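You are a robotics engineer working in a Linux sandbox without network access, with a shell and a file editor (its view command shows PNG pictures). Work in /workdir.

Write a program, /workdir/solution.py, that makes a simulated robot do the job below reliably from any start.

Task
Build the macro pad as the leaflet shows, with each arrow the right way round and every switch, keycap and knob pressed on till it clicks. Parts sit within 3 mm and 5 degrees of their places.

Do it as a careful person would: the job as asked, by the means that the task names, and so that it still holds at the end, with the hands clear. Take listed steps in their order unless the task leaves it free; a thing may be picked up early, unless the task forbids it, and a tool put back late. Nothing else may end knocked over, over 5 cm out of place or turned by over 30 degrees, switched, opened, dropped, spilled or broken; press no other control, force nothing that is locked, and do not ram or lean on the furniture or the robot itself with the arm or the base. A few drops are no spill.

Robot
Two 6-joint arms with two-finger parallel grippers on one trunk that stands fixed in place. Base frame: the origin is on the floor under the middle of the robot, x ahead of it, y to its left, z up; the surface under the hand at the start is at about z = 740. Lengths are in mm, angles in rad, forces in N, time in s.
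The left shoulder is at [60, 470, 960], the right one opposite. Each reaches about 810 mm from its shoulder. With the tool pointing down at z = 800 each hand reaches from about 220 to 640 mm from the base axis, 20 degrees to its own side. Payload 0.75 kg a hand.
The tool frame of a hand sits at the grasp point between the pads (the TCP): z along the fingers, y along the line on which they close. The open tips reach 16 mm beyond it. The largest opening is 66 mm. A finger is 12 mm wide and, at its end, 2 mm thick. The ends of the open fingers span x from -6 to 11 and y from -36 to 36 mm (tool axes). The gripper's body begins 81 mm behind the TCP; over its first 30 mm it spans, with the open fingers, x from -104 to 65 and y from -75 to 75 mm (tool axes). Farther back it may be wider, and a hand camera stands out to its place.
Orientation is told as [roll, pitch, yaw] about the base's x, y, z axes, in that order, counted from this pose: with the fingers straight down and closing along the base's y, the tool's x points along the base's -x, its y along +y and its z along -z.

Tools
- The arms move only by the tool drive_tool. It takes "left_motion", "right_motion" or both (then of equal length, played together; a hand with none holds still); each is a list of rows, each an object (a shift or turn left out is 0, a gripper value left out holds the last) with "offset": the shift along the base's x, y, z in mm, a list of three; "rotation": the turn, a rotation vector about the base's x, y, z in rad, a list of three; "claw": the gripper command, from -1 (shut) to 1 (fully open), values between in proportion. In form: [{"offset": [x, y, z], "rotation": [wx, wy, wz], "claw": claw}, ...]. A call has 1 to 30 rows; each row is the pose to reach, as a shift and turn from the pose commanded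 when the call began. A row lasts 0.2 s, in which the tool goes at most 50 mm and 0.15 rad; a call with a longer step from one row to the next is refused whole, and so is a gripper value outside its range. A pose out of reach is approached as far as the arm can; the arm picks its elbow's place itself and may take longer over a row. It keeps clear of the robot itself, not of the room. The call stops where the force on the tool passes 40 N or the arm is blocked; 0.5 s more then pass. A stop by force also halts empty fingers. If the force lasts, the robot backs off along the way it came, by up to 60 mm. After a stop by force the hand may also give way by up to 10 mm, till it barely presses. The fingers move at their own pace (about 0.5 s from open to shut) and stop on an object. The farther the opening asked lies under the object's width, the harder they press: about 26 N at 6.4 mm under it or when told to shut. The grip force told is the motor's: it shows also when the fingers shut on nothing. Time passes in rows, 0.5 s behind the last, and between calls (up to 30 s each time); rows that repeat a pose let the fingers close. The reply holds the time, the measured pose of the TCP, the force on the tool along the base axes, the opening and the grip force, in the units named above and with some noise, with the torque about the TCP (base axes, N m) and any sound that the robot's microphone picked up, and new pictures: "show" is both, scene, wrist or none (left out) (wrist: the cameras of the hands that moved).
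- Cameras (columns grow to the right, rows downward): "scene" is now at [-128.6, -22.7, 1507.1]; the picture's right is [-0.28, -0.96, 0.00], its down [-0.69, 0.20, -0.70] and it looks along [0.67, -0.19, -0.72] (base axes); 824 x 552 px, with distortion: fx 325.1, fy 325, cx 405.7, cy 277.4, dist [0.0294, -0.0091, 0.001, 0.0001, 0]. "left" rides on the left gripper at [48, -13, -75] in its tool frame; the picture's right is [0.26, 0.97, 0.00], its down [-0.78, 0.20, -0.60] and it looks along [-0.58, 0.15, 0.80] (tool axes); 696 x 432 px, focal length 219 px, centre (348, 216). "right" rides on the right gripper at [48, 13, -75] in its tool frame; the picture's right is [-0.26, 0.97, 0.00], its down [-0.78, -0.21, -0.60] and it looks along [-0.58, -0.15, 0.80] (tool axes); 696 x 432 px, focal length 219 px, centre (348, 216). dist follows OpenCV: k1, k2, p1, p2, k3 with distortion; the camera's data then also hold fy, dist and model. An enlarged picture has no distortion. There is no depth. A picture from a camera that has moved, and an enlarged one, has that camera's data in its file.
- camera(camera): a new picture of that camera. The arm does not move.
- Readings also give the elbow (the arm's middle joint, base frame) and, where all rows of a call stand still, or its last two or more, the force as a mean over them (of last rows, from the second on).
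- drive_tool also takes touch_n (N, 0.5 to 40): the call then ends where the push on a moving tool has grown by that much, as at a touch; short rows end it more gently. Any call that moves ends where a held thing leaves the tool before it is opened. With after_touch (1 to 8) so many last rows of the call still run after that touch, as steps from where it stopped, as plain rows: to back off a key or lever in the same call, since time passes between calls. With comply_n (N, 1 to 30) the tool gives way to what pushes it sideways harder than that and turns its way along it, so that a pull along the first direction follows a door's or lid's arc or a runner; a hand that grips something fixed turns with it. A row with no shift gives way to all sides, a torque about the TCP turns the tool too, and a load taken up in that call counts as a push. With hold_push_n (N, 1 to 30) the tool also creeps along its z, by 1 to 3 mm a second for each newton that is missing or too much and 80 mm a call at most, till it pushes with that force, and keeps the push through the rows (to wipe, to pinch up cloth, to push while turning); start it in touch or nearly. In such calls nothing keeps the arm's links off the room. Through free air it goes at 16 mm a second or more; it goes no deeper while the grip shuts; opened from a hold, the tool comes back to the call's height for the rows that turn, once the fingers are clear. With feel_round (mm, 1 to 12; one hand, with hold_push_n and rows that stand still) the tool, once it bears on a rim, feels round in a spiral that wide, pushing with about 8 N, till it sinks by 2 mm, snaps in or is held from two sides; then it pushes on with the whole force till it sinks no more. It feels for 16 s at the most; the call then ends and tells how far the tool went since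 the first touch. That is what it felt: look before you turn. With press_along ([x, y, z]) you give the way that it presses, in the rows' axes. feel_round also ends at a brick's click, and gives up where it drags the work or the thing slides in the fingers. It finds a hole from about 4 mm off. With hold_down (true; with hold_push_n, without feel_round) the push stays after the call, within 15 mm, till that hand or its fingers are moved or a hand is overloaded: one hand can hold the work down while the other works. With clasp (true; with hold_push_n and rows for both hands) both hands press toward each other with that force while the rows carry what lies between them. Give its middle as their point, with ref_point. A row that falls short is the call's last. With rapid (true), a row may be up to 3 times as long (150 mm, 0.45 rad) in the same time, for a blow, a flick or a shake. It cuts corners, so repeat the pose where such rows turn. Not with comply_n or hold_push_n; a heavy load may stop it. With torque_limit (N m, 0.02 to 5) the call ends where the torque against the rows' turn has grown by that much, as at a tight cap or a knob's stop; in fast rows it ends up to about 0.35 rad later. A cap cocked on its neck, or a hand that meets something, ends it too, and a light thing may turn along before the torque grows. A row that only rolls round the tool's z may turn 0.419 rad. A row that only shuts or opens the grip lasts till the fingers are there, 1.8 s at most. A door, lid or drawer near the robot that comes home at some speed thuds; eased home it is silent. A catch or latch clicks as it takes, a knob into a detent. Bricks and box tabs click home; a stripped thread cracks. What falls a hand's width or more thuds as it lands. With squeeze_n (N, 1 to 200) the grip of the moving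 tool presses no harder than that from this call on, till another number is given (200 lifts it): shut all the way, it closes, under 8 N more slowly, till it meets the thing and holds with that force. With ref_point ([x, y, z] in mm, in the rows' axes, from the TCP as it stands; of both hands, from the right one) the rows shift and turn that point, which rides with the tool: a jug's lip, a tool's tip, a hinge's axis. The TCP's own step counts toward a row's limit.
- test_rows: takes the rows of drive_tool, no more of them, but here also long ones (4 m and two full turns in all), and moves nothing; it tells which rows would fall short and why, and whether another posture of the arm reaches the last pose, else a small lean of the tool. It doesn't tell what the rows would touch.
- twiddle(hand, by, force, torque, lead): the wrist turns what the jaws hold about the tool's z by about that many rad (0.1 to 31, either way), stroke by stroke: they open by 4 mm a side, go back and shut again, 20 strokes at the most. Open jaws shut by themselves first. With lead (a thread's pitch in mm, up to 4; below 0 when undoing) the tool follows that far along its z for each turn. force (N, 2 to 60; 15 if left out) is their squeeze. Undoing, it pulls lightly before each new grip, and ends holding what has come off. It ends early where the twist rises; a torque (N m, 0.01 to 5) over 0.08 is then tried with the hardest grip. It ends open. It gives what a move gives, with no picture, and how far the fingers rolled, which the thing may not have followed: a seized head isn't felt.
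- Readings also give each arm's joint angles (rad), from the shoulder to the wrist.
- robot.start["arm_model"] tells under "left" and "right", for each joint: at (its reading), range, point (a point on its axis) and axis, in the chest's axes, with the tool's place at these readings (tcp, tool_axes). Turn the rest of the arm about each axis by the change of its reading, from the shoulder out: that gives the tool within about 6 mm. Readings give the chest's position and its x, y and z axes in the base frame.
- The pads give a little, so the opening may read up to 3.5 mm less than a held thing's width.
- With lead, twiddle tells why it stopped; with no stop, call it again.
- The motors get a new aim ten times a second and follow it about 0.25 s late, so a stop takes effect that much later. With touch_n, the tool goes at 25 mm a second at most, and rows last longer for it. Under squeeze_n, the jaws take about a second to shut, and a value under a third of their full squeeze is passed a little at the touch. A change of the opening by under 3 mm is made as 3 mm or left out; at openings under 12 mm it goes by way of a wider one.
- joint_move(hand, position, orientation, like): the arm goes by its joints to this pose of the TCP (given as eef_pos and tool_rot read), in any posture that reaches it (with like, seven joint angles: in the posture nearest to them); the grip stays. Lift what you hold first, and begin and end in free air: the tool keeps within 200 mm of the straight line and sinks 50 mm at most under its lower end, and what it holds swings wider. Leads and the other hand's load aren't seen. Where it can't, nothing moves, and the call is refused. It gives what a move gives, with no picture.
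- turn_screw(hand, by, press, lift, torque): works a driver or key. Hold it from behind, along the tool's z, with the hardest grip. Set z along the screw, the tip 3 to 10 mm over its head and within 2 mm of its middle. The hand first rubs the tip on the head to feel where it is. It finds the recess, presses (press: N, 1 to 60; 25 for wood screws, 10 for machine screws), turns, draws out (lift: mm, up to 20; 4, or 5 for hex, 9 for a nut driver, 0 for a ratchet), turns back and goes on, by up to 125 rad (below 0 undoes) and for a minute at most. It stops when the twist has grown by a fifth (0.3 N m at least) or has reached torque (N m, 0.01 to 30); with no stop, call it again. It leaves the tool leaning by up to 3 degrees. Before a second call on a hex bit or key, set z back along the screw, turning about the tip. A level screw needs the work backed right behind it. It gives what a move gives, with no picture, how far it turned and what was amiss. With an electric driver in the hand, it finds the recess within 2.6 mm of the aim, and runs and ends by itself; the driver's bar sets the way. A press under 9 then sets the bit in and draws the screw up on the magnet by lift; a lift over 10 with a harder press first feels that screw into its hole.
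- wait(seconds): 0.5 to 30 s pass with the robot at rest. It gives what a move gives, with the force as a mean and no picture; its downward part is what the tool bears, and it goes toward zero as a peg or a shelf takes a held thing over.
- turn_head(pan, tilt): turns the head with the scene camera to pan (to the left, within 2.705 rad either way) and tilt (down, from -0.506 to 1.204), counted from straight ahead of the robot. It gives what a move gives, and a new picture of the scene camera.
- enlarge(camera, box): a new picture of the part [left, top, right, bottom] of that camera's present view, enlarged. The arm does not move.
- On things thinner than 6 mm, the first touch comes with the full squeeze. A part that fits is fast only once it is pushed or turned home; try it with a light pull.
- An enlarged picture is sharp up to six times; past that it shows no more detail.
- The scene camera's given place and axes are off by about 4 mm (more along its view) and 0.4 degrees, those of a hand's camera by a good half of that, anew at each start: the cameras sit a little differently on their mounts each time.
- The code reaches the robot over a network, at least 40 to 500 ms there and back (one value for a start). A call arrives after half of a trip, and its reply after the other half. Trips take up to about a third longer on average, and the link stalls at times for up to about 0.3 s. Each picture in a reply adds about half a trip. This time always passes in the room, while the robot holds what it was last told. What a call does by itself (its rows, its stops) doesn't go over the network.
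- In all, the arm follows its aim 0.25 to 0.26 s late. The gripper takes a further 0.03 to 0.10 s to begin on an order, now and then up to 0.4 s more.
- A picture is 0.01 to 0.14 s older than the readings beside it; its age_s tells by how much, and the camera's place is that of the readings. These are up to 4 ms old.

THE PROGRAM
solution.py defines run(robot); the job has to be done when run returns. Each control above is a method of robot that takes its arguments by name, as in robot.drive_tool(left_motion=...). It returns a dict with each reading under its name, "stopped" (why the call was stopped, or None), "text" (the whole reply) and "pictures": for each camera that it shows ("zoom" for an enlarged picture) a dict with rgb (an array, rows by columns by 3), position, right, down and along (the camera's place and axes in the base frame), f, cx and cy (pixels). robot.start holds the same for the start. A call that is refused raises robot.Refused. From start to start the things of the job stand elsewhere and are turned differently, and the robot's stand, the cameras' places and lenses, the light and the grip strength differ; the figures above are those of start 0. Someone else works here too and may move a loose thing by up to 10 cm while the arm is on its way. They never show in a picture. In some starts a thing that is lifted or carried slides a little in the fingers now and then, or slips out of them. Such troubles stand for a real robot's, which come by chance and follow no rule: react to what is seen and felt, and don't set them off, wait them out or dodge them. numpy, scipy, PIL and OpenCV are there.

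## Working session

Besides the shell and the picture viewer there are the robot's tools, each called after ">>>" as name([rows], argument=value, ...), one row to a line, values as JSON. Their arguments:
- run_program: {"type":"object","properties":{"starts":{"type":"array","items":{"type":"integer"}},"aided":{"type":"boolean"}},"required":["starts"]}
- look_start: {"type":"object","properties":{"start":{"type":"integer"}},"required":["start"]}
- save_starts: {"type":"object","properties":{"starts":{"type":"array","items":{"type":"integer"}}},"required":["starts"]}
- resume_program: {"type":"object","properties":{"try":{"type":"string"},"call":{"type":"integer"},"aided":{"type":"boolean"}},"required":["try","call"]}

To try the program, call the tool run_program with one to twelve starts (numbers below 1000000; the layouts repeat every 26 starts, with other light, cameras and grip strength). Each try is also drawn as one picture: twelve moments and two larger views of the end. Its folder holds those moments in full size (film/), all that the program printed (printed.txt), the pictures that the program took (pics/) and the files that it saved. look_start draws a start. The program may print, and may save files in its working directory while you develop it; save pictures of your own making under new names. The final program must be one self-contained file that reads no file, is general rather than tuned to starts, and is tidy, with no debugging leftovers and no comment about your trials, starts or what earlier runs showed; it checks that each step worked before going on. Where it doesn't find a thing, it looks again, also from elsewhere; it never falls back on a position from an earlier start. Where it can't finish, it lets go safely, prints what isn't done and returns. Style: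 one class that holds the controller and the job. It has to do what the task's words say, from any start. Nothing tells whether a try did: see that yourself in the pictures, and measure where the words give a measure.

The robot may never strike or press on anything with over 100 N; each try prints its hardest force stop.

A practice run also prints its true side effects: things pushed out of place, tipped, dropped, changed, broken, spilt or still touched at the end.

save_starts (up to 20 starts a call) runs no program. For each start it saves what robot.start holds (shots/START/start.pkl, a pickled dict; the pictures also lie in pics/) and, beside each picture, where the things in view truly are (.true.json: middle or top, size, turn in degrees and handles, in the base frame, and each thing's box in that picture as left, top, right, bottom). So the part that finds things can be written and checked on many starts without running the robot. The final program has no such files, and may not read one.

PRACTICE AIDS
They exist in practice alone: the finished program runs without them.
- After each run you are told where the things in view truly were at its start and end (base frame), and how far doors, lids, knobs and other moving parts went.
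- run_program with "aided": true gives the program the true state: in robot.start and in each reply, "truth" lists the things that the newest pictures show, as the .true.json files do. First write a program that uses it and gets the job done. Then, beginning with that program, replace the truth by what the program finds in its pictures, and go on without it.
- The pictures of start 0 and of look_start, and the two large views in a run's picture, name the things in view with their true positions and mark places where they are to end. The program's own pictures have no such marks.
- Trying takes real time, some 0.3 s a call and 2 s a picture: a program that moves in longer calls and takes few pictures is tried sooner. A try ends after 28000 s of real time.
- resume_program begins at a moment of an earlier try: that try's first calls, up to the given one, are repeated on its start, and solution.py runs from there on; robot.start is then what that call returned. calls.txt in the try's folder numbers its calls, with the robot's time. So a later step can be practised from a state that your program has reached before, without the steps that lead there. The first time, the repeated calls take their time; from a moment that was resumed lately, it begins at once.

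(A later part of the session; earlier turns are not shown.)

>>> run_program(starts=[220,221,222,223,224,225,226,227,228,229,230,231], aided=true)

```text
start 220: the program ran to its end; ended at 935 s after 469 calls; force stops 0; side effects: none; picture: runs/046_start220/film.png
truly, at the start (base frame, mm): macro pad case middle [535.0, 1.0, 750.0], turned -170.0 degrees; keypad circuit board middle [414.0, 39.0, 749.0], turned 91.0 degrees; switch plate middle [306.0, -40.0, 756.0], turned -93.0 degrees; key switch middle [349.0, 262.0, 748.0], turned -74.0 degrees; red keycap middle [538.0, -97.0, 746.0], turned -98.0 degrees; key switch middle [451.0, 95.0, 748.0], turned -93.0 degrees; orange keycap middle [424.0, -92.0, 746.0], turned 130.0 degrees; key switch middle [451.0, 136.0, 748.0], turned -69.0 degrees; yellow keycap middle [609.0, -119.0, 746.0], turned 37.0 degrees; key switch middle [610.0, 171.0, 748.0], turned -56.0 degrees; green keycap middle [466.0, -92.0, 746.0], turned 124.0 degrees; key switch middle [446.0, 265.0, 748.0], turned -116.0 degrees; blue keycap middle [369.0, -81.0, 746.0], turned -116.0 degrees; key switch middle [487.0, 130.0, 748.0], turned -122.0 degrees; purple keycap middle [387.0, -118.0, 746.0], turned 88.0 degrees; gold knob middle [624.0, 241.0, 748.0], turned -22.0 degrees
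truly, at the end (base frame, mm): macro pad case middle [390.0, 30.0, 750.0], turned 113.0 degrees; keypad circuit board middle [388.0, 29.0, 761.0], turned 113.0 degrees; switch plate middle [388.0, 29.0, 756.0], turned 113.0 degrees; key switch middle [394.0, -19.0, 762.0], turned 24.0 degrees; red keycap middle [394.0, -19.0, 769.0], turned 24.0 degrees; key switch middle [384.0, 4.0, 762.0], turned -157.0 degrees; orange keycap middle [384.0, 4.0, 769.0], turned 112.0 degrees; key switch middle [374.0, 27.0, 762.0], turned -67.0 degrees; yellow keycap middle [374.0, 27.0, 769.0], turned 113.0 degrees; key switch middle [419.0, -8.0, 762.0], turned -67.0 degrees; green keycap middle [419.0, -8.0, 769.0], turned 113.0 degrees; key switch middle [399.0, 38.0, 762.0], turned 111.0 degrees; blue keycap middle [409.0, 15.0, 769.0], turned 112.0 degrees; key switch middle [409.0, 15.0, 762.0], turned -158.0 degrees; purple keycap middle [399.0, 38.0, 769.0], turned 113.0 degrees; gold knob middle [360.0, 60.0, 769.0], turned 53.0 degrees
Trouble: the board has slipped out
Trouble: the case has slipped out
Trouble: the board is not where it was
Trouble: the switch has slipped out
Trouble: the green has slipped out
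The macro pad is built.
(board drop in let_go)(case drop in move_pad)B+P+s+s+s+s+s(switch drop in press)s+c+c+c+(cap drop in fly)c+c+c+k+k+ real 1659

start 221: the program ran to its end; ended at 946 s after 443 calls; force stops 0; side effects: none; picture: runs/046_start221/film.png
truly, at the start (base frame, mm): macro pad case middle [551.0, -79.0, 750.0], turned 107.0 degrees; keypad circuit board middle [381.0, 76.0, 759.0], turned 177.0 degrees; switch plate middle [318.0, -137.0, 756.0], turned -89.0 degrees; key switch middle [414.0, 112.0, 748.0], turned -84.0 degrees; red keycap middle [598.0, -198.0, 746.0], turned -97.0 degrees; orange keycap middle [435.0, -94.0, 746.0], turned -43.0 degrees; key switch middle [462.0, -46.0, 748.0], turned -113.0 degrees; yellow keycap middle [476.0, -266.0, 746.0], turned -91.0 degrees; key switch middle [482.0, 31.0, 748.0], turned -112.0 degrees; green keycap middle [405.0, -186.0, 746.0], turned 92.0 degrees; key switch middle [394.0, 6.0, 748.0], turned -73.0 degrees; blue keycap middle [375.0, -221.0, 746.0], turned -86.0 degrees; key switch middle [560.0, 49.0, 748.0], turned -124.0 degrees; purple keycap middle [434.0, -135.0, 746.0], turned 142.0 degrees; gold knob middle [602.0, 100.0, 748.0], turned 115.0 degrees; silver knob middle [604.0, -263.0, 748.0], turned -90.0 degrees
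truly, at the end (base frame, mm): macro pad case middle [496.0, -166.0, 750.0], turned 68.0 degrees; keypad circuit board middle [493.0, -165.0, 761.0], turned 68.0 degrees; switch plate middle [493.0, -165.0, 756.0], turned 68.0 degrees; key switch middle [473.0, -180.0, 762.0], turned 157.0 degrees; red keycap middle [464.0, -203.0, 769.0], turned 158.0 degrees; orange keycap middle [473.0, -180.0, 769.0], turned 68.0 degrees; key switch middle [464.0, -203.0, 762.0], turned -111.0 degrees; yellow keycap middle [482.0, -156.0, 769.0], turned -22.0 degrees; key switch middle [498.0, -190.0, 762.0], turned 159.0 degrees; green keycap middle [489.0, -213.0, 769.0], turned 68.0 degrees; key switch middle [489.0, -213.0, 762.0], turned -20.0 degrees; blue keycap middle [498.0, -190.0, 769.0], turned 68.0 degrees; key switch middle [507.0, -167.0, 762.0], turned -112.0 degrees; purple keycap middle [507.0, -167.0, 769.0], turned 68.0 degrees; gold knob middle [496.0, -123.0, 769.0], turned 3.0 degrees; silver knob middle [521.0, -133.0, 769.0], turned -139.0 degrees
Trouble: the case has slipped out
The macro pad is built.
B-B-B+(case drop in move_pad)P+s+s+s+s+s+s+c+c+c+c+c+c+k+k-! real 1775

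start 222: the program ran to its end; ended at 997 s after 454 calls; force stops 0; side effects: none; picture: runs/046_start222/film.png
truly, at the start (base frame, mm): macro pad case middle [461.0, -18.0, 750.0], turned -84.0 degrees; keypad circuit board middle [578.0, -54.0, 749.0], turned 119.0 degrees; switch plate middle [309.0, -46.0, 756.0], turned -107.0 degrees; key switch middle [275.0, 133.0, 748.0], turned -58.0 degrees; red keycap middle [542.0, -102.0, 746.0], turned -97.0 degrees; key switch middle [408.0, 152.0, 748.0], turned -125.0 degrees; orange keycap middle [473.0, -161.0, 746.0], turned -41.0 degrees; key switch middle [490.0, 79.0, 748.0], turned -94.0 degrees; yellow keycap middle [512.0, -224.0, 746.0], turned 78.0 degrees; key switch middle [384.0, 76.0, 748.0], turned -97.0 degrees; green keycap middle [392.0, -161.0, 746.0], turned -123.0 degrees; key switch middle [401.0, 202.0, 748.0], turned -64.0 degrees; blue keycap middle [465.0, -242.0, 746.0], turned -73.0 degrees; key switch middle [524.0, 133.0, 748.0], turned -116.0 degrees; purple keycap middle [289.0, -197.0, 746.0], turned -106.0 degrees; gold knob middle [589.0, 126.0, 748.0], turned -29.0 degrees
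truly, at the end (base frame, mm): macro pad case middle [393.0, -44.0, 750.0], turned -109.0 degrees; keypad circuit board middle [396.0, -45.0, 761.0], turned -109.0 degrees; switch plate middle [396.0, -45.0, 756.0], turned -109.0 degrees; key switch middle [408.0, -53.0, 762.0], turned 72.0 degrees; red keycap middle [424.0, -5.0, 769.0], turned -19.0 degrees; key switch middle [390.0, -20.0, 762.0], turned -17.0 degrees; orange keycap middle [416.0, -29.0, 769.0], turned -109.0 degrees; key switch middle [416.0, -29.0, 762.0], turned -109.0 degrees; yellow keycap middle [408.0, -53.0, 769.0], turned 69.0 degrees; key switch middle [424.0, -5.0, 762.0], turned -109.0 degrees; green keycap middle [398.0, 3.0, 769.0], turned -109.0 degrees; key switch middle [382.0, -44.0, 762.0], turned 162.0 degrees; blue keycap middle [390.0, -20.0, 769.0], turned -110.0 degrees; key switch middle [398.0, 3.0, 762.0], turned -110.0 degrees; purple keycap middle [382.0, -44.0, 769.0], turned -109.0 degrees; gold knob middle [396.0, -87.0, 769.0], turned -47.0 degrees
Trouble: the case is not where it was
Trouble: stopped in row 5 (right hand): the held thing left the tool; the commanded pose is now the measured one
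Trouble: the switch has slipped out
The macro pad is built.
B+P+s+s-!s+s+s(switch drop in settle)s+s+c+c+c+c+c+c+k+k+ real 1810

start 223: the program ran to its end; ended at 1297 s after 567 calls; force stops 0; side effects: none; picture: runs/046_start223/film.png
truly, at the start (base frame, mm): macro pad case middle [443.0, 32.0, 750.0], turned 89.0 degrees; keypad circuit board middle [294.0, 167.0, 757.0], turned 95.0 degrees; switch plate middle [312.0, -114.0, 756.0], turned -103.0 degrees; key switch middle [400.0, 200.0, 748.0], turned -81.0 degrees; red keycap middle [471.0, -191.0, 746.0], turned 2.0 degrees; key switch middle [409.0, 147.0, 748.0], turned -56.0 degrees; orange keycap middle [370.0, 26.0, 746.0], turned 71.0 degrees; key switch middle [444.0, 205.0, 748.0], turned -100.0 degrees; yellow keycap middle [490.0, -95.0, 746.0], turned -156.0 degrees; key switch middle [541.0, 87.0, 748.0], turned -87.0 degrees; green keycap middle [408.0, -74.0, 746.0], turned 170.0 degrees; key switch middle [545.0, 181.0, 748.0], turned -101.0 degrees; blue keycap middle [573.0, -177.0, 746.0], turned -119.0 degrees; key switch middle [546.0, 144.0, 748.0], turned -76.0 degrees; purple keycap middle [384.0, -189.0, 746.0], turned 174.0 degrees; gold knob middle [586.0, 198.0, 748.0], turned 64.0 degrees
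truly, at the end (base frame, mm): macro pad case middle [381.0, 19.0, 750.0], turned 48.0 degrees; keypad circuit board middle [378.0, 21.0, 761.0], turned 48.0 degrees; switch plate middle [378.0, 21.0, 756.0], turned 48.0 degrees; key switch middle [357.0, -23.0, 762.0], turned -40.0 degrees; red keycap middle [337.0, -4.0, 769.0], turned 49.0 degrees; key switch middle [354.0, 14.0, 762.0], turned -40.0 degrees; orange keycap middle [354.0, 14.0, 769.0], turned 49.0 degrees; key switch middle [391.0, 15.0, 762.0], turned -42.0 degrees; yellow keycap middle [371.0, 33.0, 769.0], turned -133.0 degrees; key switch middle [337.0, -4.0, 762.0], turned 139.0 degrees; green keycap middle [357.0, -23.0, 769.0], turned 48.0 degrees; key switch middle [374.0, -4.0, 762.0], turned -131.0 degrees; blue keycap middle [374.0, -4.0, 769.0], turned 49.0 degrees; key switch middle [371.0, 33.0, 762.0], turned -41.0 degrees; purple keycap middle [391.0, 15.0, 769.0], turned 47.0 degrees; gold knob middle [395.0, 59.0, 769.0], turned 98.0 degrees
Trouble: the switch has slipped out
Trouble: the blue has slipped out
Trouble: the purple has slipped out
Trouble: the purple has slipped out
The macro pad is built.
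B+P+s+s+s+s+s(switch drop in feel_in)s+s+c+c(cap drop in press)c+c+c+c+c(cap drop in feel_in)c(cap drop in settle)c+k-!k-k+ real 2447

start 224: the program ran to its end; ended at 1654 s after 716 calls; force stops 1, the hardest at 40 N; side effects: none; picture: runs/046_start224/film.png
truly, at the start (base frame, mm): macro pad case middle [528.0, -6.0, 750.0], turned 4.0 degrees; keypad circuit board middle [565.0, 82.0, 749.0], turned -177.0 degrees; switch plate middle [315.0, -53.0, 756.0], turned -113.0 degrees; key switch middle [454.0, 72.0, 748.0], turned -127.0 degrees; red keycap middle [499.0, -83.0, 746.0], turned -24.0 degrees; key switch middle [420.0, 34.0, 748.0], turned -110.0 degrees; orange keycap middle [554.0, -156.0, 746.0], turned 180.0 degrees; key switch middle [476.0, 217.0, 748.0], turned -64.0 degrees; yellow keycap middle [451.0, -145.0, 746.0], turned -95.0 degrees; key switch middle [390.0, 138.0, 748.0], turned -95.0 degrees; green keycap middle [445.0, -97.0, 746.0], turned -111.0 degrees; key switch middle [469.0, 144.0, 748.0], turned -59.0 degrees; blue keycap middle [387.0, -192.0, 746.0], turned 96.0 degrees; key switch middle [520.0, 180.0, 748.0], turned -102.0 degrees; purple keycap middle [512.0, -182.0, 746.0], turned 137.0 degrees; gold knob middle [611.0, 125.0, 748.0], turned 4.0 degrees
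truly, at the end (base frame, mm): macro pad case middle [409.0, 38.0, 750.0], turned -94.0 degrees; keypad circuit board middle [412.0, 37.0, 761.0], turned -94.0 degrees; switch plate middle [412.0, 37.0, 756.0], turned -94.0 degrees; key switch middle [402.0, 84.0, 762.0], turned -95.0 degrees; red keycap middle [429.0, 82.0, 769.0], turned -93.0 degrees; key switch middle [398.0, 34.0, 762.0], turned 176.0 degrees; orange keycap middle [427.0, 57.0, 769.0], turned -94.0 degrees; key switch middle [425.0, 32.0, 762.0], turned -5.0 degrees; yellow keycap middle [425.0, 32.0, 769.0], turned -94.0 degrees; key switch middle [400.0, 59.0, 762.0], turned 175.0 degrees; green keycap middle [402.0, 84.0, 769.0], turned -94.0 degrees; key switch middle [429.0, 82.0, 762.0], turned -5.0 degrees; blue keycap middle [400.0, 59.0, 769.0], turned -93.0 degrees; key switch middle [427.0, 57.0, 762.0], turned -94.0 degrees; purple keycap middle [398.0, 34.0, 769.0], turned -94.0 degrees; gold knob middle [423.0, -4.0, 769.0], turned 27.0 degrees
Trouble: the case has slipped out
Trouble: the case is not where it was
Trouble: the board has slipped out
Trouble: the switch has slipped out
Trouble: the switch has slipped out
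Trouble: stopped in row 1 (left hand): the force on the tool passed its limit at 40 N (the readings are from after the stop); the commanded pose is now the measured one
Trouble: the switch is not where it was
Trouble: stopped in row 4 (left hand): the held thing left the tool; the commanded pose is now the measured one
Trouble: the arm has fallen short
Trouble: the arm has fallen short
The macro pad is built.
(case drop in move_pad)(board drop in fly)B+P+s(switch drop in press)s+s(switch drop in feel_in)s+s+s+!c+c+c+c+c+c+k+k+ real 2862

start 225: the program ran to its end; ended at 6679 s after 2111 calls; force stops 0; side effects: pad switch5 on the floor; picture: runs/046_start225/film.png
truly, at the start (base frame, mm): macro pad case middle [541.0, 188.0, 750.0], turned 178.0 degrees; keypad circuit board middle [351.0, 180.0, 759.0], turned -134.0 degrees; switch plate middle [354.0, 34.0, 756.0], turned -92.0 degrees; key switch middle [407.0, 293.0, 748.0], turned -65.0 degrees; red keycap middle [642.0, 115.0, 746.0], turned 106.0 degrees; key switch middle [471.0, 331.0, 748.0], turned -97.0 degrees; orange keycap middle [414.0, 36.0, 746.0], turned 39.0 degrees; key switch middle [573.0, 368.0, 748.0], turned -91.0 degrees; yellow keycap middle [547.0, -13.0, 746.0], turned 34.0 degrees; key switch middle [519.0, 300.0, 748.0], turned -89.0 degrees; green keycap middle [469.0, 0.0, 746.0], turned 7.0 degrees; key switch middle [499.0, 372.0, 748.0], turned -114.0 degrees; blue keycap middle [538.0, -58.0, 746.0], turned 173.0 degrees; key switch middle [583.0, 313.0, 748.0], turned -67.0 degrees; purple keycap middle [435.0, -65.0, 746.0], turned 94.0 degrees; gold knob middle [655.0, 255.0, 748.0], turned -94.0 degrees
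truly, at the end (base frame, mm): macro pad case middle [443.0, 209.0, 750.0], turned 133.0 degrees; keypad circuit board middle [441.0, 207.0, 761.0], turned 133.0 degrees; switch plate middle [441.0, 207.0, 756.0], turned 132.0 degrees; key switch middle [448.0, 219.0, 762.0], turned -49.0 degrees; red keycap middle [642.0, 115.0, 746.0], turned 106.0 degrees; key switch middle [428.0, 200.0, 762.0], turned -137.0 degrees; orange keycap middle [414.0, 36.0, 746.0], turned 39.0 degrees; key switch middle [445.0, 182.0, 762.0], turned -45.0 degrees; yellow keycap middle [547.0, -13.0, 746.0], turned 34.0 degrees; key switch middle [465.0, 200.0, 762.0], turned -138.0 degrees; green keycap middle [469.0, 0.0, 746.0], turned 7.0 degrees; key switch middle [482.0, 182.0, 762.0], turned 42.0 degrees; blue keycap middle [538.0, -58.0, 746.0], turned 173.0 degrees; key switch middle [405.0, 355.0, 8.0], turned -98.0 degrees; purple keycap middle [435.0, -65.0, 746.0], turned 94.0 degrees; gold knob middle [655.0, 255.0, 748.0], turned -94.0 degrees
Trouble: the case is not where it was
Trouble: the switch has slipped out
Trouble: the switch is not where it was
Trouble: the hand does not get to its place
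Trouble: stopped in row 10 (left hand): the held thing left the tool; the commanded pose is now the measured one
Trouble: the switch is not to be seen
Trouble: the switch is not to be seen
Trouble: the switch is not to be seen
Trouble: the switch is not where it was
Trouble: the switch is not where it was
Trouble: the switch is not where it was
Trouble: the switch is not to be seen
Trouble: the switch is not where it was
Trouble: the switch is not to be seen
Trouble: the switch is not to be seen
Trouble: the switch is not to be seen
Trouble: the switch is not where it was
Not built in: switch, orange, blue, red, green, yellow, purple, gold, silver
B+P-P-P-P-P-P-P-P-P+s+s+s(switch drop in feel_in)s+s+ss+ real 8651

start 226: the program ran to its end; ended at 1496 s after 693 calls; force stops 0; side effects: none; picture: runs/046_start226/film.png
truly, at the start (base frame, mm): macro pad case middle [536.0, 97.0, 750.0], turned 12.0 degrees; keypad circuit board middle [478.0, -96.0, 755.0], turned -41.0 degrees; switch plate middle [314.0, -26.0, 756.0], turned -101.0 degrees; key switch middle [399.0, 248.0, 748.0], turned -137.0 degrees; red keycap middle [592.0, -74.0, 746.0], turned -63.0 degrees; key switch middle [418.0, 183.0, 748.0], turned -75.0 degrees; orange keycap middle [486.0, -10.0, 746.0], turned 71.0 degrees; key switch middle [449.0, 246.0, 748.0], turned -60.0 degrees; yellow keycap middle [529.0, -162.0, 746.0], turned 92.0 degrees; key switch middle [428.0, 131.0, 748.0], turned -53.0 degrees; green keycap middle [420.0, -59.0, 746.0], turned -156.0 degrees; key switch middle [475.0, 182.0, 748.0], turned -89.0 degrees; blue keycap middle [397.0, -201.0, 746.0], turned -149.0 degrees; key switch middle [537.0, 228.0, 748.0], turned -61.0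 degrees; purple keycap middle [316.0, -131.0, 746.0], turned -71.0 degrees; gold knob middle [592.0, 197.0, 748.0], turned 142.0 degrees
truly, at the end (base frame, mm): macro pad case middle [424.0, 48.0, 750.0], turned -37.0 degrees; keypad circuit board middle [426.0, 49.0, 761.0], turned -37.0 degrees; switch plate middle [426.0, 49.0, 756.0], turned -37.0 degrees; key switch middle [421.0, 36.0, 762.0], turned 144.0 degrees; red keycap middle [397.0, 88.0, 769.0], turned 53.0 degrees; key switch middle [417.0, 73.0, 762.0], turned -36.0 degrees; orange keycap middle [417.0, 73.0, 769.0], turned -38.0 degrees; key switch middle [437.0, 58.0, 762.0], turned -128.0 degrees; yellow keycap middle [437.0, 58.0, 769.0], turned -37.0 degrees; key switch middle [401.0, 51.0, 762.0], turned -34.0 degrees; green keycap middle [381.0, 66.0, 769.0], turned -37.0 degrees; key switch middle [397.0, 88.0, 762.0], turned -126.0 degrees; blue keycap middle [401.0, 51.0, 769.0], turned -39.0 degrees; key switch middle [381.0, 66.0, 762.0], turned -35.0 degrees; purple keycap middle [421.0, 36.0, 769.0], turned -38.0 degrees; gold knob middle [466.0, 36.0, 769.0], turned 78.0 degrees
Trouble: the case has slipped out
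Trouble: the case has slipped out
Trouble: stopped in row 6 (right hand): the held thing left the tool; the commanded pose is now the measured one
Trouble: the plate has slipped out
Trouble: the fingers have missed the plate
Trouble: the switch has slipped out
Trouble: the seat of the red is out of reach
Trouble: the silver is not where it was
Trouble: the silver sits badly in the fingers
Trouble: the silver sits badly in the fingers
The macro pad is built.
(case drop in move_pad)(case drop in move_pad)B+(plate drop in settle)P-P+s+s+s+s(switch drop in feel_in)s+s+s+c+c+c+c+c-c+c+k+k-k+ real 2658

start 227: the program ran to its end; ended at 961 s after 409 calls; force stops 0; side effects: none; picture: runs/046_start227/film.png
truly, at the start (base frame, mm): macro pad case middle [479.0, -26.0, 750.0], turned 166.0 degrees; keypad circuit board middle [445.0, 152.0, 765.0], turned -106.0 degrees; switch plate middle [309.0, -83.0, 756.0], turned -93.0 degrees; key switch middle [414.0, 198.0, 748.0], turned -78.0 degrees; red keycap middle [434.0, -172.0, 746.0], turned -104.0 degrees; orange keycap middle [530.0, -114.0, 746.0], turned -64.0 degrees; yellow keycap middle [493.0, -162.0, 746.0], turned -114.0 degrees; green keycap middle [429.0, -119.0, 746.0], turned -81.0 degrees; key switch middle [549.0, 184.0, 748.0], turned -96.0 degrees; blue keycap middle [479.0, -207.0, 746.0], turned 119.0 degrees; key switch middle [517.0, 68.0, 748.0], turned -121.0 degrees; purple keycap middle [432.0, -214.0, 746.0], turned 81.0 degrees; gold knob middle [571.0, 148.0, 748.0], turned -2.0 degrees; silver knob middle [537.0, -190.0, 748.0], turned 37.0 degrees; plate rest middle [309.0, -83.0, 747.0], turned -93.0 degrees; board rest middle [330.0, 85.0, 747.0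], turned -90.0 degrees
truly, at the end (base frame, mm): macro pad case middle [414.0, -3.0, 750.0], turned -55.0 degrees; keypad circuit board middle [416.0, -2.0, 761.0], turned -55.0 degrees; switch plate middle [416.0, -1.0, 756.0], turned -55.0 degrees; key switch middle [408.0, -13.0, 762.0], turned -144.0 degrees; red keycap middle [401.0, 44.0, 769.0], turned -56.0 degrees; key switch middle [401.0, 44.0, 762.0], turned -56.0 degrees; orange keycap middle [415.0, 23.0, 769.0], turned -55.0 degrees; key switch middle [415.0, 23.0, 762.0], turned 124.0 degrees; yellow keycap middle [430.0, 3.0, 769.0], turned -146.0 degrees; key switch middle [430.0, 3.0, 762.0], turned -145.0 degrees; green keycap middle [379.0, 28.0, 769.0], turned -55.0 degrees; key switch middle [393.0, 8.0, 762.0], turned -145.0 degrees; blue keycap middle [393.0, 8.0, 769.0], turned -55.0 degrees; key switch middle [379.0, 28.0, 762.0], turned 125.0 degrees; purple keycap middle [408.0, -13.0, 769.0], turned -55.0 degrees; gold knob middle [451.0, -26.0, 769.0], turned -40.0 degrees
Trouble: the case has slipped out
Trouble: the gold has slipped out
The macro pad is built.
B+P+(case drop in move_pad)s+s+s+s+s+s+c+c+c+c+c+c+k(knob drop in feel_in)!k+ real 1750

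start 228: the program ran to its end; ended at 1551 s after 674 calls; force stops 0; side effects: none; picture: runs/046_start228/film.png
truly, at the start (base frame, mm): macro pad case middle [460.0, 88.0, 750.0], turned -21.0 degrees; keypad circuit board middle [485.0, -91.0, 756.0], turned 22.0 degrees; switch plate middle [304.0, 36.0, 756.0], turned -95.0 degrees; key switch middle [382.0, 215.0, 748.0], turned 116.0 degrees; key switch middle [503.0, 196.0, 748.0], turned -117.0 degrees; orange keycap middle [466.0, -52.0, 746.0], turned 102.0 degrees; key switch middle [361.0, 276.0, 748.0], turned -114.0 degrees; yellow keycap middle [527.0, -125.0, 746.0], turned 112.0 degrees; key switch middle [465.0, 174.0, 748.0], turned -65.0 degrees; green keycap middle [377.0, -39.0, 746.0], turned -103.0 degrees; key switch middle [577.0, 267.0, 748.0], turned -126.0 degrees; blue keycap middle [483.0, -224.0, 746.0], turned -145.0 degrees; key switch middle [497.0, 284.0, 748.0], turned -114.0 degrees; purple keycap middle [390.0, -104.0, 746.0], turned -77.0 degrees; gold knob middle [563.0, 200.0, 748.0], turned 137.0 degrees; silver knob middle [587.0, -88.0, 748.0], turned -99.0 degrees
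truly, at the end (base frame, mm): macro pad case middle [386.0, 22.0, 750.0], turned -96.0 degrees; keypad circuit board middle [388.0, 22.0, 761.0], turned -96.0 degrees; switch plate middle [389.0, 22.0, 756.0], turned -96.0 degrees; key switch middle [407.0, 66.0, 762.0], turned 83.0 degrees; red keycap middle [407.0, 66.0, 769.0], turned -96.0 degrees; key switch middle [380.0, 69.0, 762.0], turned -98.0 degrees; orange keycap middle [404.0, 41.0, 769.0], turned -96.0 degrees; key switch middle [375.0, 19.0, 762.0], turned -96.0 degrees; yellow keycap middle [401.0, 16.0, 769.0], turned -6.0 degrees; key switch middle [404.0, 41.0, 762.0], turned -7.0 degrees; green keycap middle [380.0, 69.0, 769.0], turned -95.0 degrees; key switch middle [401.0, 16.0, 762.0], turned 174.0 degrees; blue keycap middle [377.0, 44.0, 769.0], turned -97.0 degrees; key switch middle [377.0, 44.0, 762.0], turned -97.0 degrees; purple keycap middle [375.0, 19.0, 769.0], turned -96.0 degrees; gold knob middle [398.0, -20.0, 769.0], turned 68.0 degrees
Trouble: the board has slipped out
Trouble: the blue has slipped out
Trouble: the blue is not where it was
Trouble: the blue is not where it was
Trouble: the purple has slipped out
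Trouble: the red has slipped out
The macro pad is built.
(board drop in settle)B+P+s+s+s+s+s+s+c(cap drop in settle)c+c+c(cap drop in settle)c+c+c(cap drop in settle)c+c+k+kk-! real 2703

start 229: the program ran to its end; ended at 1135 s after 510 calls; force stops 0; side effects: none; picture: runs/046_start229/film.png
truly, at the start (base frame, mm): macro pad case middle [525.0, -119.0, 750.0], turned -147.0 degrees; keypad circuit board middle [410.0, 54.0, 765.0], turned -93.0 degrees; switch plate middle [336.0, -205.0, 756.0], turned -105.0 degrees; key switch middle [436.0, -19.0, 748.0], turned -118.0 degrees; red keycap middle [528.0, -240.0, 746.0], turned 84.0 degrees; key switch middle [384.0, 22.0, 748.0], turned -60.0 degrees; orange keycap middle [580.0, -234.0, 746.0], turned -52.0 degrees; yellow keycap middle [446.0, -329.0, 746.0], turned -109.0 degrees; green keycap middle [407.0, -176.0, 746.0], turned 163.0 degrees; key switch middle [576.0, 73.0, 748.0], turned -126.0 degrees; blue keycap middle [492.0, -276.0, 746.0], turned -84.0 degrees; key switch middle [483.0, 20.0, 748.0], turned -132.0 degrees; purple keycap middle [384.0, -322.0, 746.0], turned -97.0 degrees; gold knob middle [603.0, 169.0, 748.0], turned -160.0 degrees; silver knob middle [587.0, -304.0, 748.0], turned -44.0 degrees; plate rest middle [336.0, -205.0, 747.0], turned -105.0 degrees
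truly, at the end (base frame, mm): macro pad case middle [459.0, -152.0, 750.0], turned -76.0 degrees; keypad circuit board middle [462.0, -152.0, 761.0], turned -76.0 degrees; switch plate middle [462.0, -151.0, 756.0], turned -76.0 degrees; key switch middle [444.0, -134.0, 762.0], turned -168.0 degrees; red keycap middle [465.0, -104.0, 769.0], turned -166.0 degrees; key switch middle [471.0, -128.0, 762.0], turned 15.0 degrees; orange keycap middle [471.0, -128.0, 769.0], turned -77.0 degrees; yellow keycap middle [476.0, -152.0, 769.0], turned 14.0 degrees; key switch middle [438.0, -110.0, 762.0], turned 14.0 degrees; green keycap middle [438.0, -110.0, 769.0], turned -76.0 degrees; key switch middle [465.0, -104.0, 762.0], turned -76.0 degrees; blue keycap middle [444.0, -134.0, 769.0], turned -77.0 degrees; purple keycap middle [450.0, -159.0, 769.0], turned -77.0 degrees; gold knob middle [485.0, -187.0, 769.0], turned -147.0 degrees; silver knob middle [459.0, -194.0, 769.0], turned -114.0 degrees; fan shroud middle [343.0, 410.0, 758.0], turned -90.0 degrees
Trouble: the case has slipped out
Trouble: the switch has slipped out
The macro pad is built.
B+P+(case drop in move_pad)s+s+s+s+s(switch drop in feel_in)s+s+c+c+c+c+c+c+k+k+ real 2068

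start 230: the program ran to its end; ended at 1333 s after 578 calls; force stops 0; side effects: none; picture: runs/046_start230/film.png
truly, at the start (base frame, mm): macro pad case middle [549.0, 18.0, 750.0], turned 84.0 degrees; keypad circuit board middle [414.0, -40.0, 749.0], turned -86.0 degrees; switch plate middle [315.0, -111.0, 756.0], turned -89.0 degrees; key switch middle [414.0, 81.0, 748.0], turned -64.0 degrees; red keycap middle [537.0, -124.0, 746.0], turned -8.0 degrees; key switch middle [419.0, 172.0, 748.0], turned -115.0 degrees; orange keycap middle [454.0, -14.0, 746.0], turned -99.0 degrees; key switch middle [555.0, 123.0, 748.0], turned -113.0 degrees; yellow keycap middle [579.0, -166.0, 746.0], turned -160.0 degrees; key switch middle [590.0, 143.0, 748.0], turned -77.0 degrees; green keycap middle [378.0, -102.0, 746.0], turned 12.0 degrees; key switch middle [456.0, 219.0, 748.0], turned -94.0 degrees; blue keycap middle [486.0, -138.0, 746.0], turned 8.0 degrees; key switch middle [480.0, 51.0, 748.0], turned -88.0 degrees; purple keycap middle [438.0, -207.0, 746.0], turned -27.0 degrees; gold knob middle [626.0, 209.0, 748.0], turned -52.0 degrees
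truly, at the end (base frame, mm): macro pad case middle [416.0, 12.0, 750.0], turned -29.0 degrees; keypad circuit board middle [417.0, 15.0, 761.0], turned -28.0 degrees; switch plate middle [417.0, 15.0, 756.0], turned -29.0 degrees; key switch middle [383.0, 49.0, 762.0], turned -28.0 degrees; red keycap middle [383.0, 49.0, 769.0], turned 62.0 degrees; key switch middle [392.0, 13.0, 762.0], turned -118.0 degrees; orange keycap middle [405.0, 37.0, 769.0], turned -28.0 degrees; key switch middle [414.0, 1.0, 762.0], turned -118.0 degrees; yellow keycap middle [427.0, 25.0, 769.0], turned -119.0 degrees; key switch middle [405.0, 37.0, 762.0], turned -28.0 degrees; green keycap middle [370.0, 25.0, 769.0], turned -28.0 degrees; key switch middle [427.0, 25.0, 762.0], turned 152.0 degrees; blue keycap middle [392.0, 13.0, 769.0], turned -29.0 degrees; key switch middle [370.0, 25.0, 762.0], turned -27.0 degrees; purple keycap middle [414.0, 1.0, 769.0], turned -28.0 degrees; gold knob middle [458.0, 8.0, 769.0], turned -98.0 degrees
Trouble: the case has slipped out
Trouble: the switch has slipped out
Trouble: the switch has slipped out
The macro pad is built.
B+P+(case drop in move_pad)s+s+s+s+s(switch drop in feel_in)s(switch drop in press)!s+c+c+c+c+c+c+k+k+ real 2305

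start 231: the program ran to its end; ended at 1131 s after 549 calls; force stops 0; side effects: none; picture: runs/046_start231/film.png
truly, at the start (base frame, mm): macro pad case middle [491.0, 6.0, 750.0], turned 156.0 degrees; keypad circuit board middle [447.0, -155.0, 749.0], turned 117.0 degrees; switch plate middle [316.0, -57.0, 756.0], turned -94.0 degrees; key switch middle [397.0, 174.0, 748.0], turned -64.0 degrees; red keycap middle [529.0, -95.0, 746.0], turned -104.0 degrees; key switch middle [422.0, 121.0, 748.0], turned -62.0 degrees; orange keycap middle [473.0, -109.0, 746.0], turned 33.0 degrees; key switch middle [563.0, 172.0, 748.0], turned -69.0 degrees; yellow keycap middle [599.0, -191.0, 746.0], turned 62.0 degrees; key switch middle [593.0, 120.0, 748.0], turned -62.0 degrees; green keycap middle [346.0, -146.0, 746.0], turned -1.0 degrees; key switch middle [420.0, 220.0, 748.0], turned -60.0 degrees; blue keycap middle [390.0, -99.0, 746.0], turned -121.0 degrees; key switch middle [541.0, 121.0, 748.0], turned -112.0 degrees; purple keycap middle [392.0, -180.0, 746.0], turned 50.0 degrees; gold knob middle [635.0, 110.0, 748.0], turned 78.0 degrees
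truly, at the end (base frame, mm): macro pad case middle [401.0, 17.0, 750.0], turned 91.0 degrees; keypad circuit board middle [399.0, 18.0, 761.0], turned 91.0 degrees; switch plate middle [399.0, 18.0, 756.0], turned 91.0 degrees; key switch middle [413.0, -28.0, 762.0], turned -179.0 degrees; red keycap middle [386.0, -29.0, 769.0], turned -89.0 degrees; key switch middle [385.0, -4.0, 762.0], turned -178.0 degrees; orange keycap middle [385.0, -4.0, 769.0], turned 91.0 degrees; key switch middle [385.0, 21.0, 762.0], turned 3.0 degrees; yellow keycap middle [385.0, 21.0, 769.0], turned -179.0 degrees; key switch middle [386.0, -29.0, 762.0], turned -89.0 degrees; green keycap middle [413.0, -28.0, 769.0], turned 90.0 degrees; key switch middle [412.0, 22.0, 762.0], turned 179.0 degrees; blue keycap middle [412.0, -3.0, 769.0], turned 90.0 degrees; key switch middle [412.0, -3.0, 762.0], turned -178.0 degrees; purple keycap middle [412.0, 22.0, 769.0], turned 91.0 degrees; gold knob middle [384.0, 57.0, 769.0], turned 145.0 degrees
Trouble: stopped in row 9 (right hand): the held thing left the tool; the commanded pose is now the measured one
Trouble: the switch is not where it was
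Trouble: the switch has slipped out
Trouble: the orange has slipped out
Trouble: the silver sits badly in the fingers
Trouble: the silver sits badly in the fingers
The macro pad is built.
B+P+s+s+s+s(switch drop in feel_in)!s+s+c+(cap drop in let_go)c+c+c+c+c+k-k+k+ real 2067
```

```bash
cd /workdir; grep -n -E "^\[|!!" runs/046_start225/log.txt | grep -v -E "survey|RECOVER|heard: snap|pressed" | cut -c1-165 | sed -n 1,62p
```

```text
44:[35 64s] take board left  tool tilt 0.21 lean 0.04 cost 0.1 at [357. 182. 746.] -133 tilt 12 stop None
57:[43 86s] MISHAP the case is not where it was
91:[67 130s] laid board [-0.8  0.5 -1.2 -0.3  0.3 -0.1] True
105:[76 141s] take plate left  tool tilt 0.0 lean 0.0 cost 1.7 at [357.  32. 755.] -91 tilt 0 stop None
133:[99 194s] laid plate [-4.3  0.9  5.6  0.4  1.2 -0.7] False
147:[108 206s] station 73.3 stay [44.8] pad [567. 244.] 176 cpu 3
148:[108 206s] take plate left  tool tilt 0.17 lean 0.01 cost 37.1 at [573. 243. 757.] 175 tilt 1 stop None
154:[111 222s] laid plate [-3.7  1.   5.9 -1.   1.4 -0.7] False
176:[128 254s] laid plate [-0.4  3.8  5.9  1.4  0.2  0.8] False
190:[136 262s] station 72.8 stay [44.1] pad [567. 244.] 176 cpu 3
191:[136 262s] take plate left  tool tilt 0.16 lean -0.03 cost 37.1 at [569. 241. 757.] 177 tilt 2 stop None
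195:[139 278s] laid plate [-0.3  3.8  6.   1.7 -0.   0.8] False
216:[155 307s] laid plate [-0.5  4.1  6.   1.7  0.2  0.3] False
230:[163 314s] station 73.3 stay [44.3] pad [567. 244.] 176 cpu 3
231:[163 314s] take plate left  tool tilt 0.16 lean -0.03 cost 37.1 at [570. 241. 757.] 177 tilt 2 stop None
235:[166 330s] laid plate [-0.6  4.1  6.2  1.8  0.   0.3] False
255:[181 357s] laid plate [-0.4  4.4  5.9  1.7  0.1  0.1] False
269:[189 364s] station 73.2 stay [44.7] pad [567. 244.] 176 cpu 4
270:[189 364s] take plate left  tool tilt 0.16 lean -0.03 cost 37.1 at [569. 240. 757.] 176 tilt 2 stop None
274:[192 380s] laid plate [-0.4  4.3  6.2  1.7  0.1  0.1] False
298:[209 411s] laid plate [ 0.8 -0.2 -0.2  0.2  0.4 -0.2] True
311:[217 420s] station 33.4 stay [44.5] pad [567. 244.] 176 cpu 3
312:[217 420s] take case left  tool tilt 0.15 lean 0.0 cost 33.4 at [567. 244. 740.] 176 tilt 0 stop (array([456., 205.]), 132)
323:[227 450s] take switch left  tool tilt 0.0 lean 0.0 cost 0.0 at [475. 331. 740.] -6 tilt 0 stop None
334:[235 466s] feel switch span 478 q [ 0.64  0.69  1.52 -0.06  0.95 -0.11] tilt 0.0 ()
348:[246 490s] take switch left  tool tilt 0.0 lean 0.0 cost 0.0 at [523. 300. 740.] 1 tilt 0 stop None
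359:[254 506s] feel switch span 503 q [ 0.59  0.76  1.38 -0.06  1.01 -0.16] tilt 0.0 ()
371:[263 526s] take switch left  tool tilt 0.0 lean -0.0 cost 0.1 at [411. 293. 740.] 25 tilt 0 stop None
382:[271 540s] feel switch span 517 q [ 0.66  0.8   1.29 -0.04  1.06 -0.11] tilt 0.01 ()
388:[276 554s] DROP switch build_in/snap_on/feel_in/feel_in [474. 163. 781.]
392:[279 558s] MISHAP the switch has slipped out
412:[292 580s] inspect switch [464. 144. 748.] False False true ([469.0, 163.0, 763.0], 0, -47.0)
418:[294 590s] inspect switch [392. 222. 748.] False False true ([436.0, 200.0, 762.0], 0, -137.0)
424:[296 600s] inspect switch [448. 162. 748.] False False true ([469.0, 163.0, 763.0], 0, -47.0)
442:[307 624s] inspect switch [408. 204. 748.] False False true ([436.0, 200.0, 762.0], 0, -137.0)
464:[315 655s] inspect switch [ 578. -112.  748.] False False true ([469.0, 163.0, 763.0], 0, -47.0)
485:[319 667s] inspect switch [ 578. -138.  748.] False False true ([469.0, 163.0, 763.0], 0, -47.0)
492:[329 700s] inspect switch [550. -26. 748.] False False true ([469.0, 163.0, 763.0], 0, -47.0)
496:[335 720s] inspect switch [352.  74. 748.] False False true ([469.0, 163.0, 763.0], 0, -47.0)
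499:[337 726s] inspect switch [412.  48. 748.] False False true ([469.0, 163.0, 763.0], 0, -47.0)
504:[343 744s] inspect switch [640. 128. 748.] False False true ([469.0, 163.0, 763.0], 0, -47.0)
508:[348 762s] inspect switch [ 656. -100.  748.] False False true ([469.0, 163.0, 763.0], 0, -47.0)
512:[352 778s] inspect switch [506.  92. 748.] False False true ([469.0, 163.0, 763.0], 0, -47.0)
541:[360 806s] inspect switch [445. 268. 767.] False False true ([436.0, 200.0, 762.0], 0, -137.0)
568:[364 825s] inspect switch [421. 275. 767.] False False true ([436.0, 200.0, 762.0], 0, -137.0)
571:[366 834s] inspect switch [498. 428. 748.] False False true ([499.0, 372.0, 748.0], 0, -114.0)
576:[373 859s] inspect switch [577. 368. 746.] True ([581.0, 371.0, 746.0], 0) true ([573.0, 368.0, 748.0], 0, -91.0)
577:[373 859s] take switch left  tool tilt 0.15 lean 0.0 cost 0.7 at [581. 371. 740.] 180 tilt 0 stop None
589:[383 884s] feel switch span 526 q [ 0.67  0.84  1.24 -0.1   1.25 -0.07] tilt 0.17 ()
604:[396 913s] inspect switch [502. 373. 746.] True ([506.0, 372.0, 746.0], 0) true ([499.0, 372.0, 748.0], 0, -114.0)
605:[396 913s] take switch left  tool tilt 0.15 lean 0.0 cost 0.8 at [506. 372. 740.] 67 tilt 0 stop None
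616:[406 940s] feel switch span 529 q [0.56 0.85 1.22 0.1  1.14 1.27] tilt 0.15 ()
643:[419 975s] inspect switch [587. 318. 746.] False False true ([583.0, 313.0, 748.0], 0, -67.0)
644:[419 975s] MISHAP the switch is not where it was
661:[433 1005s] inspect switch [628. 114. 748.] False False true ([485.0, 181.0, 762.0], 0, 41.0)
678:[437 1020s] inspect switch [572. 308. 748.] False False true ([583.0, 313.0, 748.0], 0, -67.0)
705:[442 1043s] inspect switch [458. 144. 748.] False False true ([464.0, 163.0, 763.0], 0, -49.0)
708:[445 1062s] inspect switch [586. 313. 746.] True ([587.0, 317.0, 746.0], 0) true ([583.0, 313.0, 748.0], 0, -67.0)
709:[445 1062s] take switch left  tool tilt 0.15 lean 0.0 cost 0.6 at [587. 317. 740.] -67 tilt 0 stop None
720:[454 1084s] feel switch span 482 q [ 0.66  0.69  1.5  -0.03  0.81 -0.15] tilt 0.15 ()
723:[456 1090s] MISHAP the hand does not get to its place
726:   !! 459 stopped in row 10 (left hand): the held thing left the tool; the commanded pose is now the measured one heard: thud, thud, thud stopped in row 10 (left
```

```bash
cd /workdir && f=runs/046_start225/log.txt; sed -n 393,408p $f | cut -c1-170 | grep -E "adopt (switch|case)|survey"; sed -n 710,730p $f | cut -c1-150; grep -n -E "^\[|!!" $f | grep -v -E "RECOVER|heard: snap|False False" | cut -c1-150 | awk -F: '$1>730' | head -12; echo; sed -n '120,131p;164,175p;204,214p;286,297p' $f | grep -v " fit " | cut -c1-110
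```

```text
   adopt case 1 [(0.67, 452.0, 206.0)]
   adopt switch 4 [(0.69, 587.0, 313.0), (0.63, 577.0, 368.0), (0.61, 502.0, 372.0), (np.float32(0.14), 450.0, -157.0)]
[289 566s] survey missing ['switch']
      drv 447 [-1.1  0.2 -2.2  0.2  0.3  0. ] F [-2.   1.   1.4] o 30.9
     fit 448 120 0.67 367 [ 0.5 -2.6  0.2 -0.1 -0.1  0. ] sd [3.1 3.2 0.7 0.3 0.3 6.7]
      drv 449 [-0.3  0.6 -1.2 -0.1 -0.   0.1] F [0.4 0.5 1.2] o 30.9
      drv 450 [-0.3  0.4  1.  -0.  -0.2  0.1] F [ 0.2 -0.7  1.5] o 30.9
      drv 451 [-0.5  0.6  0.6  0.  -0.   0.1] F [-1.5  0.4  1.8] o 12.1
      drv 452 [-1.4 -0.1  0.2 -0.2 -0.3 -0.1] F [ 0.3 -1.2  2.7] o 11.9
     fit 453 120 0.5 282 [-0.8  0.7 -1.4 -0.4 -0.5  0. ] sd [0.8 0.8 0.5 1.4 1.3 0.9]
     fit 453 120 0.66 276 [-0.2  0.1 -2.9 -0.5  0.5 -0.2] sd [2.5 2.9 3.  8.8 7.7 5.7]
    load [ 0.7 -0.1  2.9  0.7 -0.   0.1] SLID 
     fit 454 714 0.6 1398 [-0.8  2.9  0.1  0.1 -0.3 -0.1] sd [2.3 2.3 0.7 0.3 0.3 1.2]
[454 1084s] feel switch span 482 q [ 0.66  0.69  1.5  -0.03  0.81 -0.15] tilt 0.15 ()
      rel 455 [-2.8  5.1 16.4  6.3  5.8  0. ] F [-2.   1.2 10.6] o 11.9
      rel 456 [-3.1  6.6 15.1  6.6  5.9 -0.1] F [-0.5  0.9 14.4] o 12.1
[456 1090s] MISHAP the hand does not get to its place
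[456 1090s] RECOVER
      rel 457 [-4.3  5.9 41.5  6.2  6.  -0.1] F [ 0.5 -0.2 -1.2] o 12.1
   !! 459 stopped in row 10 (left hand): the held thing left the tool; the commanded pose is now the measured one heard: thud, thud, thud stopped in r
      rel 459 [ -59.5 -185.3  185.9   -2.7    1.1   28.6] F [ 0.8 -0.2 -0.2] o 0.0
[459 1096s] MISHAP stopped in row 10 (left hand): the held thing left the tool; the commanded pose is now the measured one
[459 1096s] RECOVER
      drv 460 [ 1.5 -0.6  7.5 -0.4 -1.  -0. ] F [ 1.5 -1.3 -1. ] o 0.0
742:[469 1102s] survey missing ['switch', 'switch']
769:[485 1144s] survey missing ['switch', 'switch']
940:[578 1476s] inspect switch [470. 161. 767.] True ([469.0, 163.0, 759.0], 1) true ([466.0, 163.0, 763.0], 0, -47.0)
941:[578 1476s] take switch left  tool tilt 0.01 lean -0.01 cost 4.4 at [469. 163. 753.] -136 tilt 1 stop None
955:[589 1505s] feel switch span 475 q [ 0.58  0.68  1.53 -0.04  0.96 -0.22] tilt 0.03 ()
963:[595 1521s] pressed switch True
978:[606 1530s] survey missing ['switch']
1226:[736 1980s] survey missing ['switch']
1256:[751 2026s] survey missing ['switch']
1443:[886 2489s] survey missing ['switch']
1473:[901 2534s] survey missing ['switch']
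1692:[1034 2997s] survey missing ['switch']

      rel 89 [ 2.4  1.  21.3  6.7 -3.1 -0.3] F [ 0.7 -0.6  0.8] o 55.1
    load [-1.3 -0.1  0.1  0.2 -0.1 -0.4]  
      rel 91 [ 2.5  1.8  9.6  6.6 -2.9 -0.1] F [-0.3  0.3  0.1] o 55.1
      rel 92 [ 3.4  1.   3.7  6.4 -3.4 -0.2] F [-4.5  1.1  0.9] o 55.1
      rel 93 [ 0.9  2.1  9.4  6.6 -2.8  0. ] F [-2.   0.5  0.8] o 55.1
      rel 94 [-1.9  1.7  4.8  0.4  0.2 -0.1] F [ 1.7 -0.5  4.7] o 55.1
      rel 95 [-2.   2.9  7.6  0.4  0.  -0.2] F [-2.1  1.  -2.2] o 55.1
      drv 96 [ 1.7 -2.   5.1 -0.3 -0.4 -0. ] F [ 4.9 -2.2 -1.9] o 64.1
      drv 97 [ 0.5 -1.6  3.4 -0.1 -0.  -0.1] F [-0.3 -0.7 -1.5] o 64.1
    load [-0.  -0.   0.3  0.5 -0.4 -0. ]  
      rel 120 [ 1.   0.7  8.   6.8 -2.7 -0. ] F [-0.5  0.9  0.4] o 55.1
      rel 121 [ 1.3  0.4  7.8  6.5 -3.1 -0.1] F [ 0.4 -1.2 -0.1] o 55.1
      rel 122 [ 1.9  1.5  6.9  6.4 -3.1  0.2] F [-1.8  1.4  1.8] o 55.1
      rel 123 [-0.6  2.1  4.1  0.5 -0.   0.6] F [-6.4  2.6 15.9] o 55.3
      rel 124 [-1.7  3.2  6.   0.6  0.1  0.8] F [-1.1  0.9 -1.4] o 55.3
      drv 125 [ 1.4 -1.7  2.8 -0.2 -0.2  0. ] F [ 1.1  0.2 -1.3] o 64.3
      drv 126 [ 0.6 -2.5  1.3 -0.1  0.  -0. ] F [ 0.1  0.2 -1.6] o 64.3
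      rel 147 [ 4.3  0.7 21.8  6.3 -3.3 -0.1] F [-1.6  1.2  0.8] o 55.1
    load [ 0.4  0.   0.2  0.4 -0.1 -0.4]  
      rel 149 [ 1.5  1.5  7.4  6.6 -3.1 -0. ] F [-0.4 -0.3  1. ] o 55.1
      rel 150 [-0.5  1.8  3.8  0.2  0.1  0.9] F [-7.4  2.8 13.9] o 55.3
      rel 151 [-0.2  2.3  4.2  0.3  0.1  1.1] F [ 1.1 -1.3 -1.9] o 55.3
      drv 152 [ 0.8 -1.1  3.1 -0.  -0.1  0.2] F [-0.8  0.  -1.7] o 64.3
      drv 153 [-0.2 -0.4 -0.   0.1  0.1  0.2] F [ 0.6 -0.5 -1.2] o 64.3
    load [ 0.4  0.   0.2  0.6 -0.5  0.2]  
      rel 203 [ 2.   1.6  7.2  6.6 -3.1  0.1] F [1.  0.2 0.5] o 55.1
      rel 204 [-0.4 -1.2  2.9  0.2  0.   0.4] F [-5.   3.1 11.5] o 55.3
      rel 205 [ 0.8 -2.2  3.   0.1 -0.4  0.5] F [ 1.3 -1.7 -1.8] o 55.3
      drv 206 [-1.   1.   0.4  0.1  0.4  0.4] F [ 2.3 -0.6 -0.7] o 64.3
      drv 207 [ 1.1  0.3 -0.2  0.   0.1  0.3] F [-0.5  1.1 -1.4] o 64.3
```

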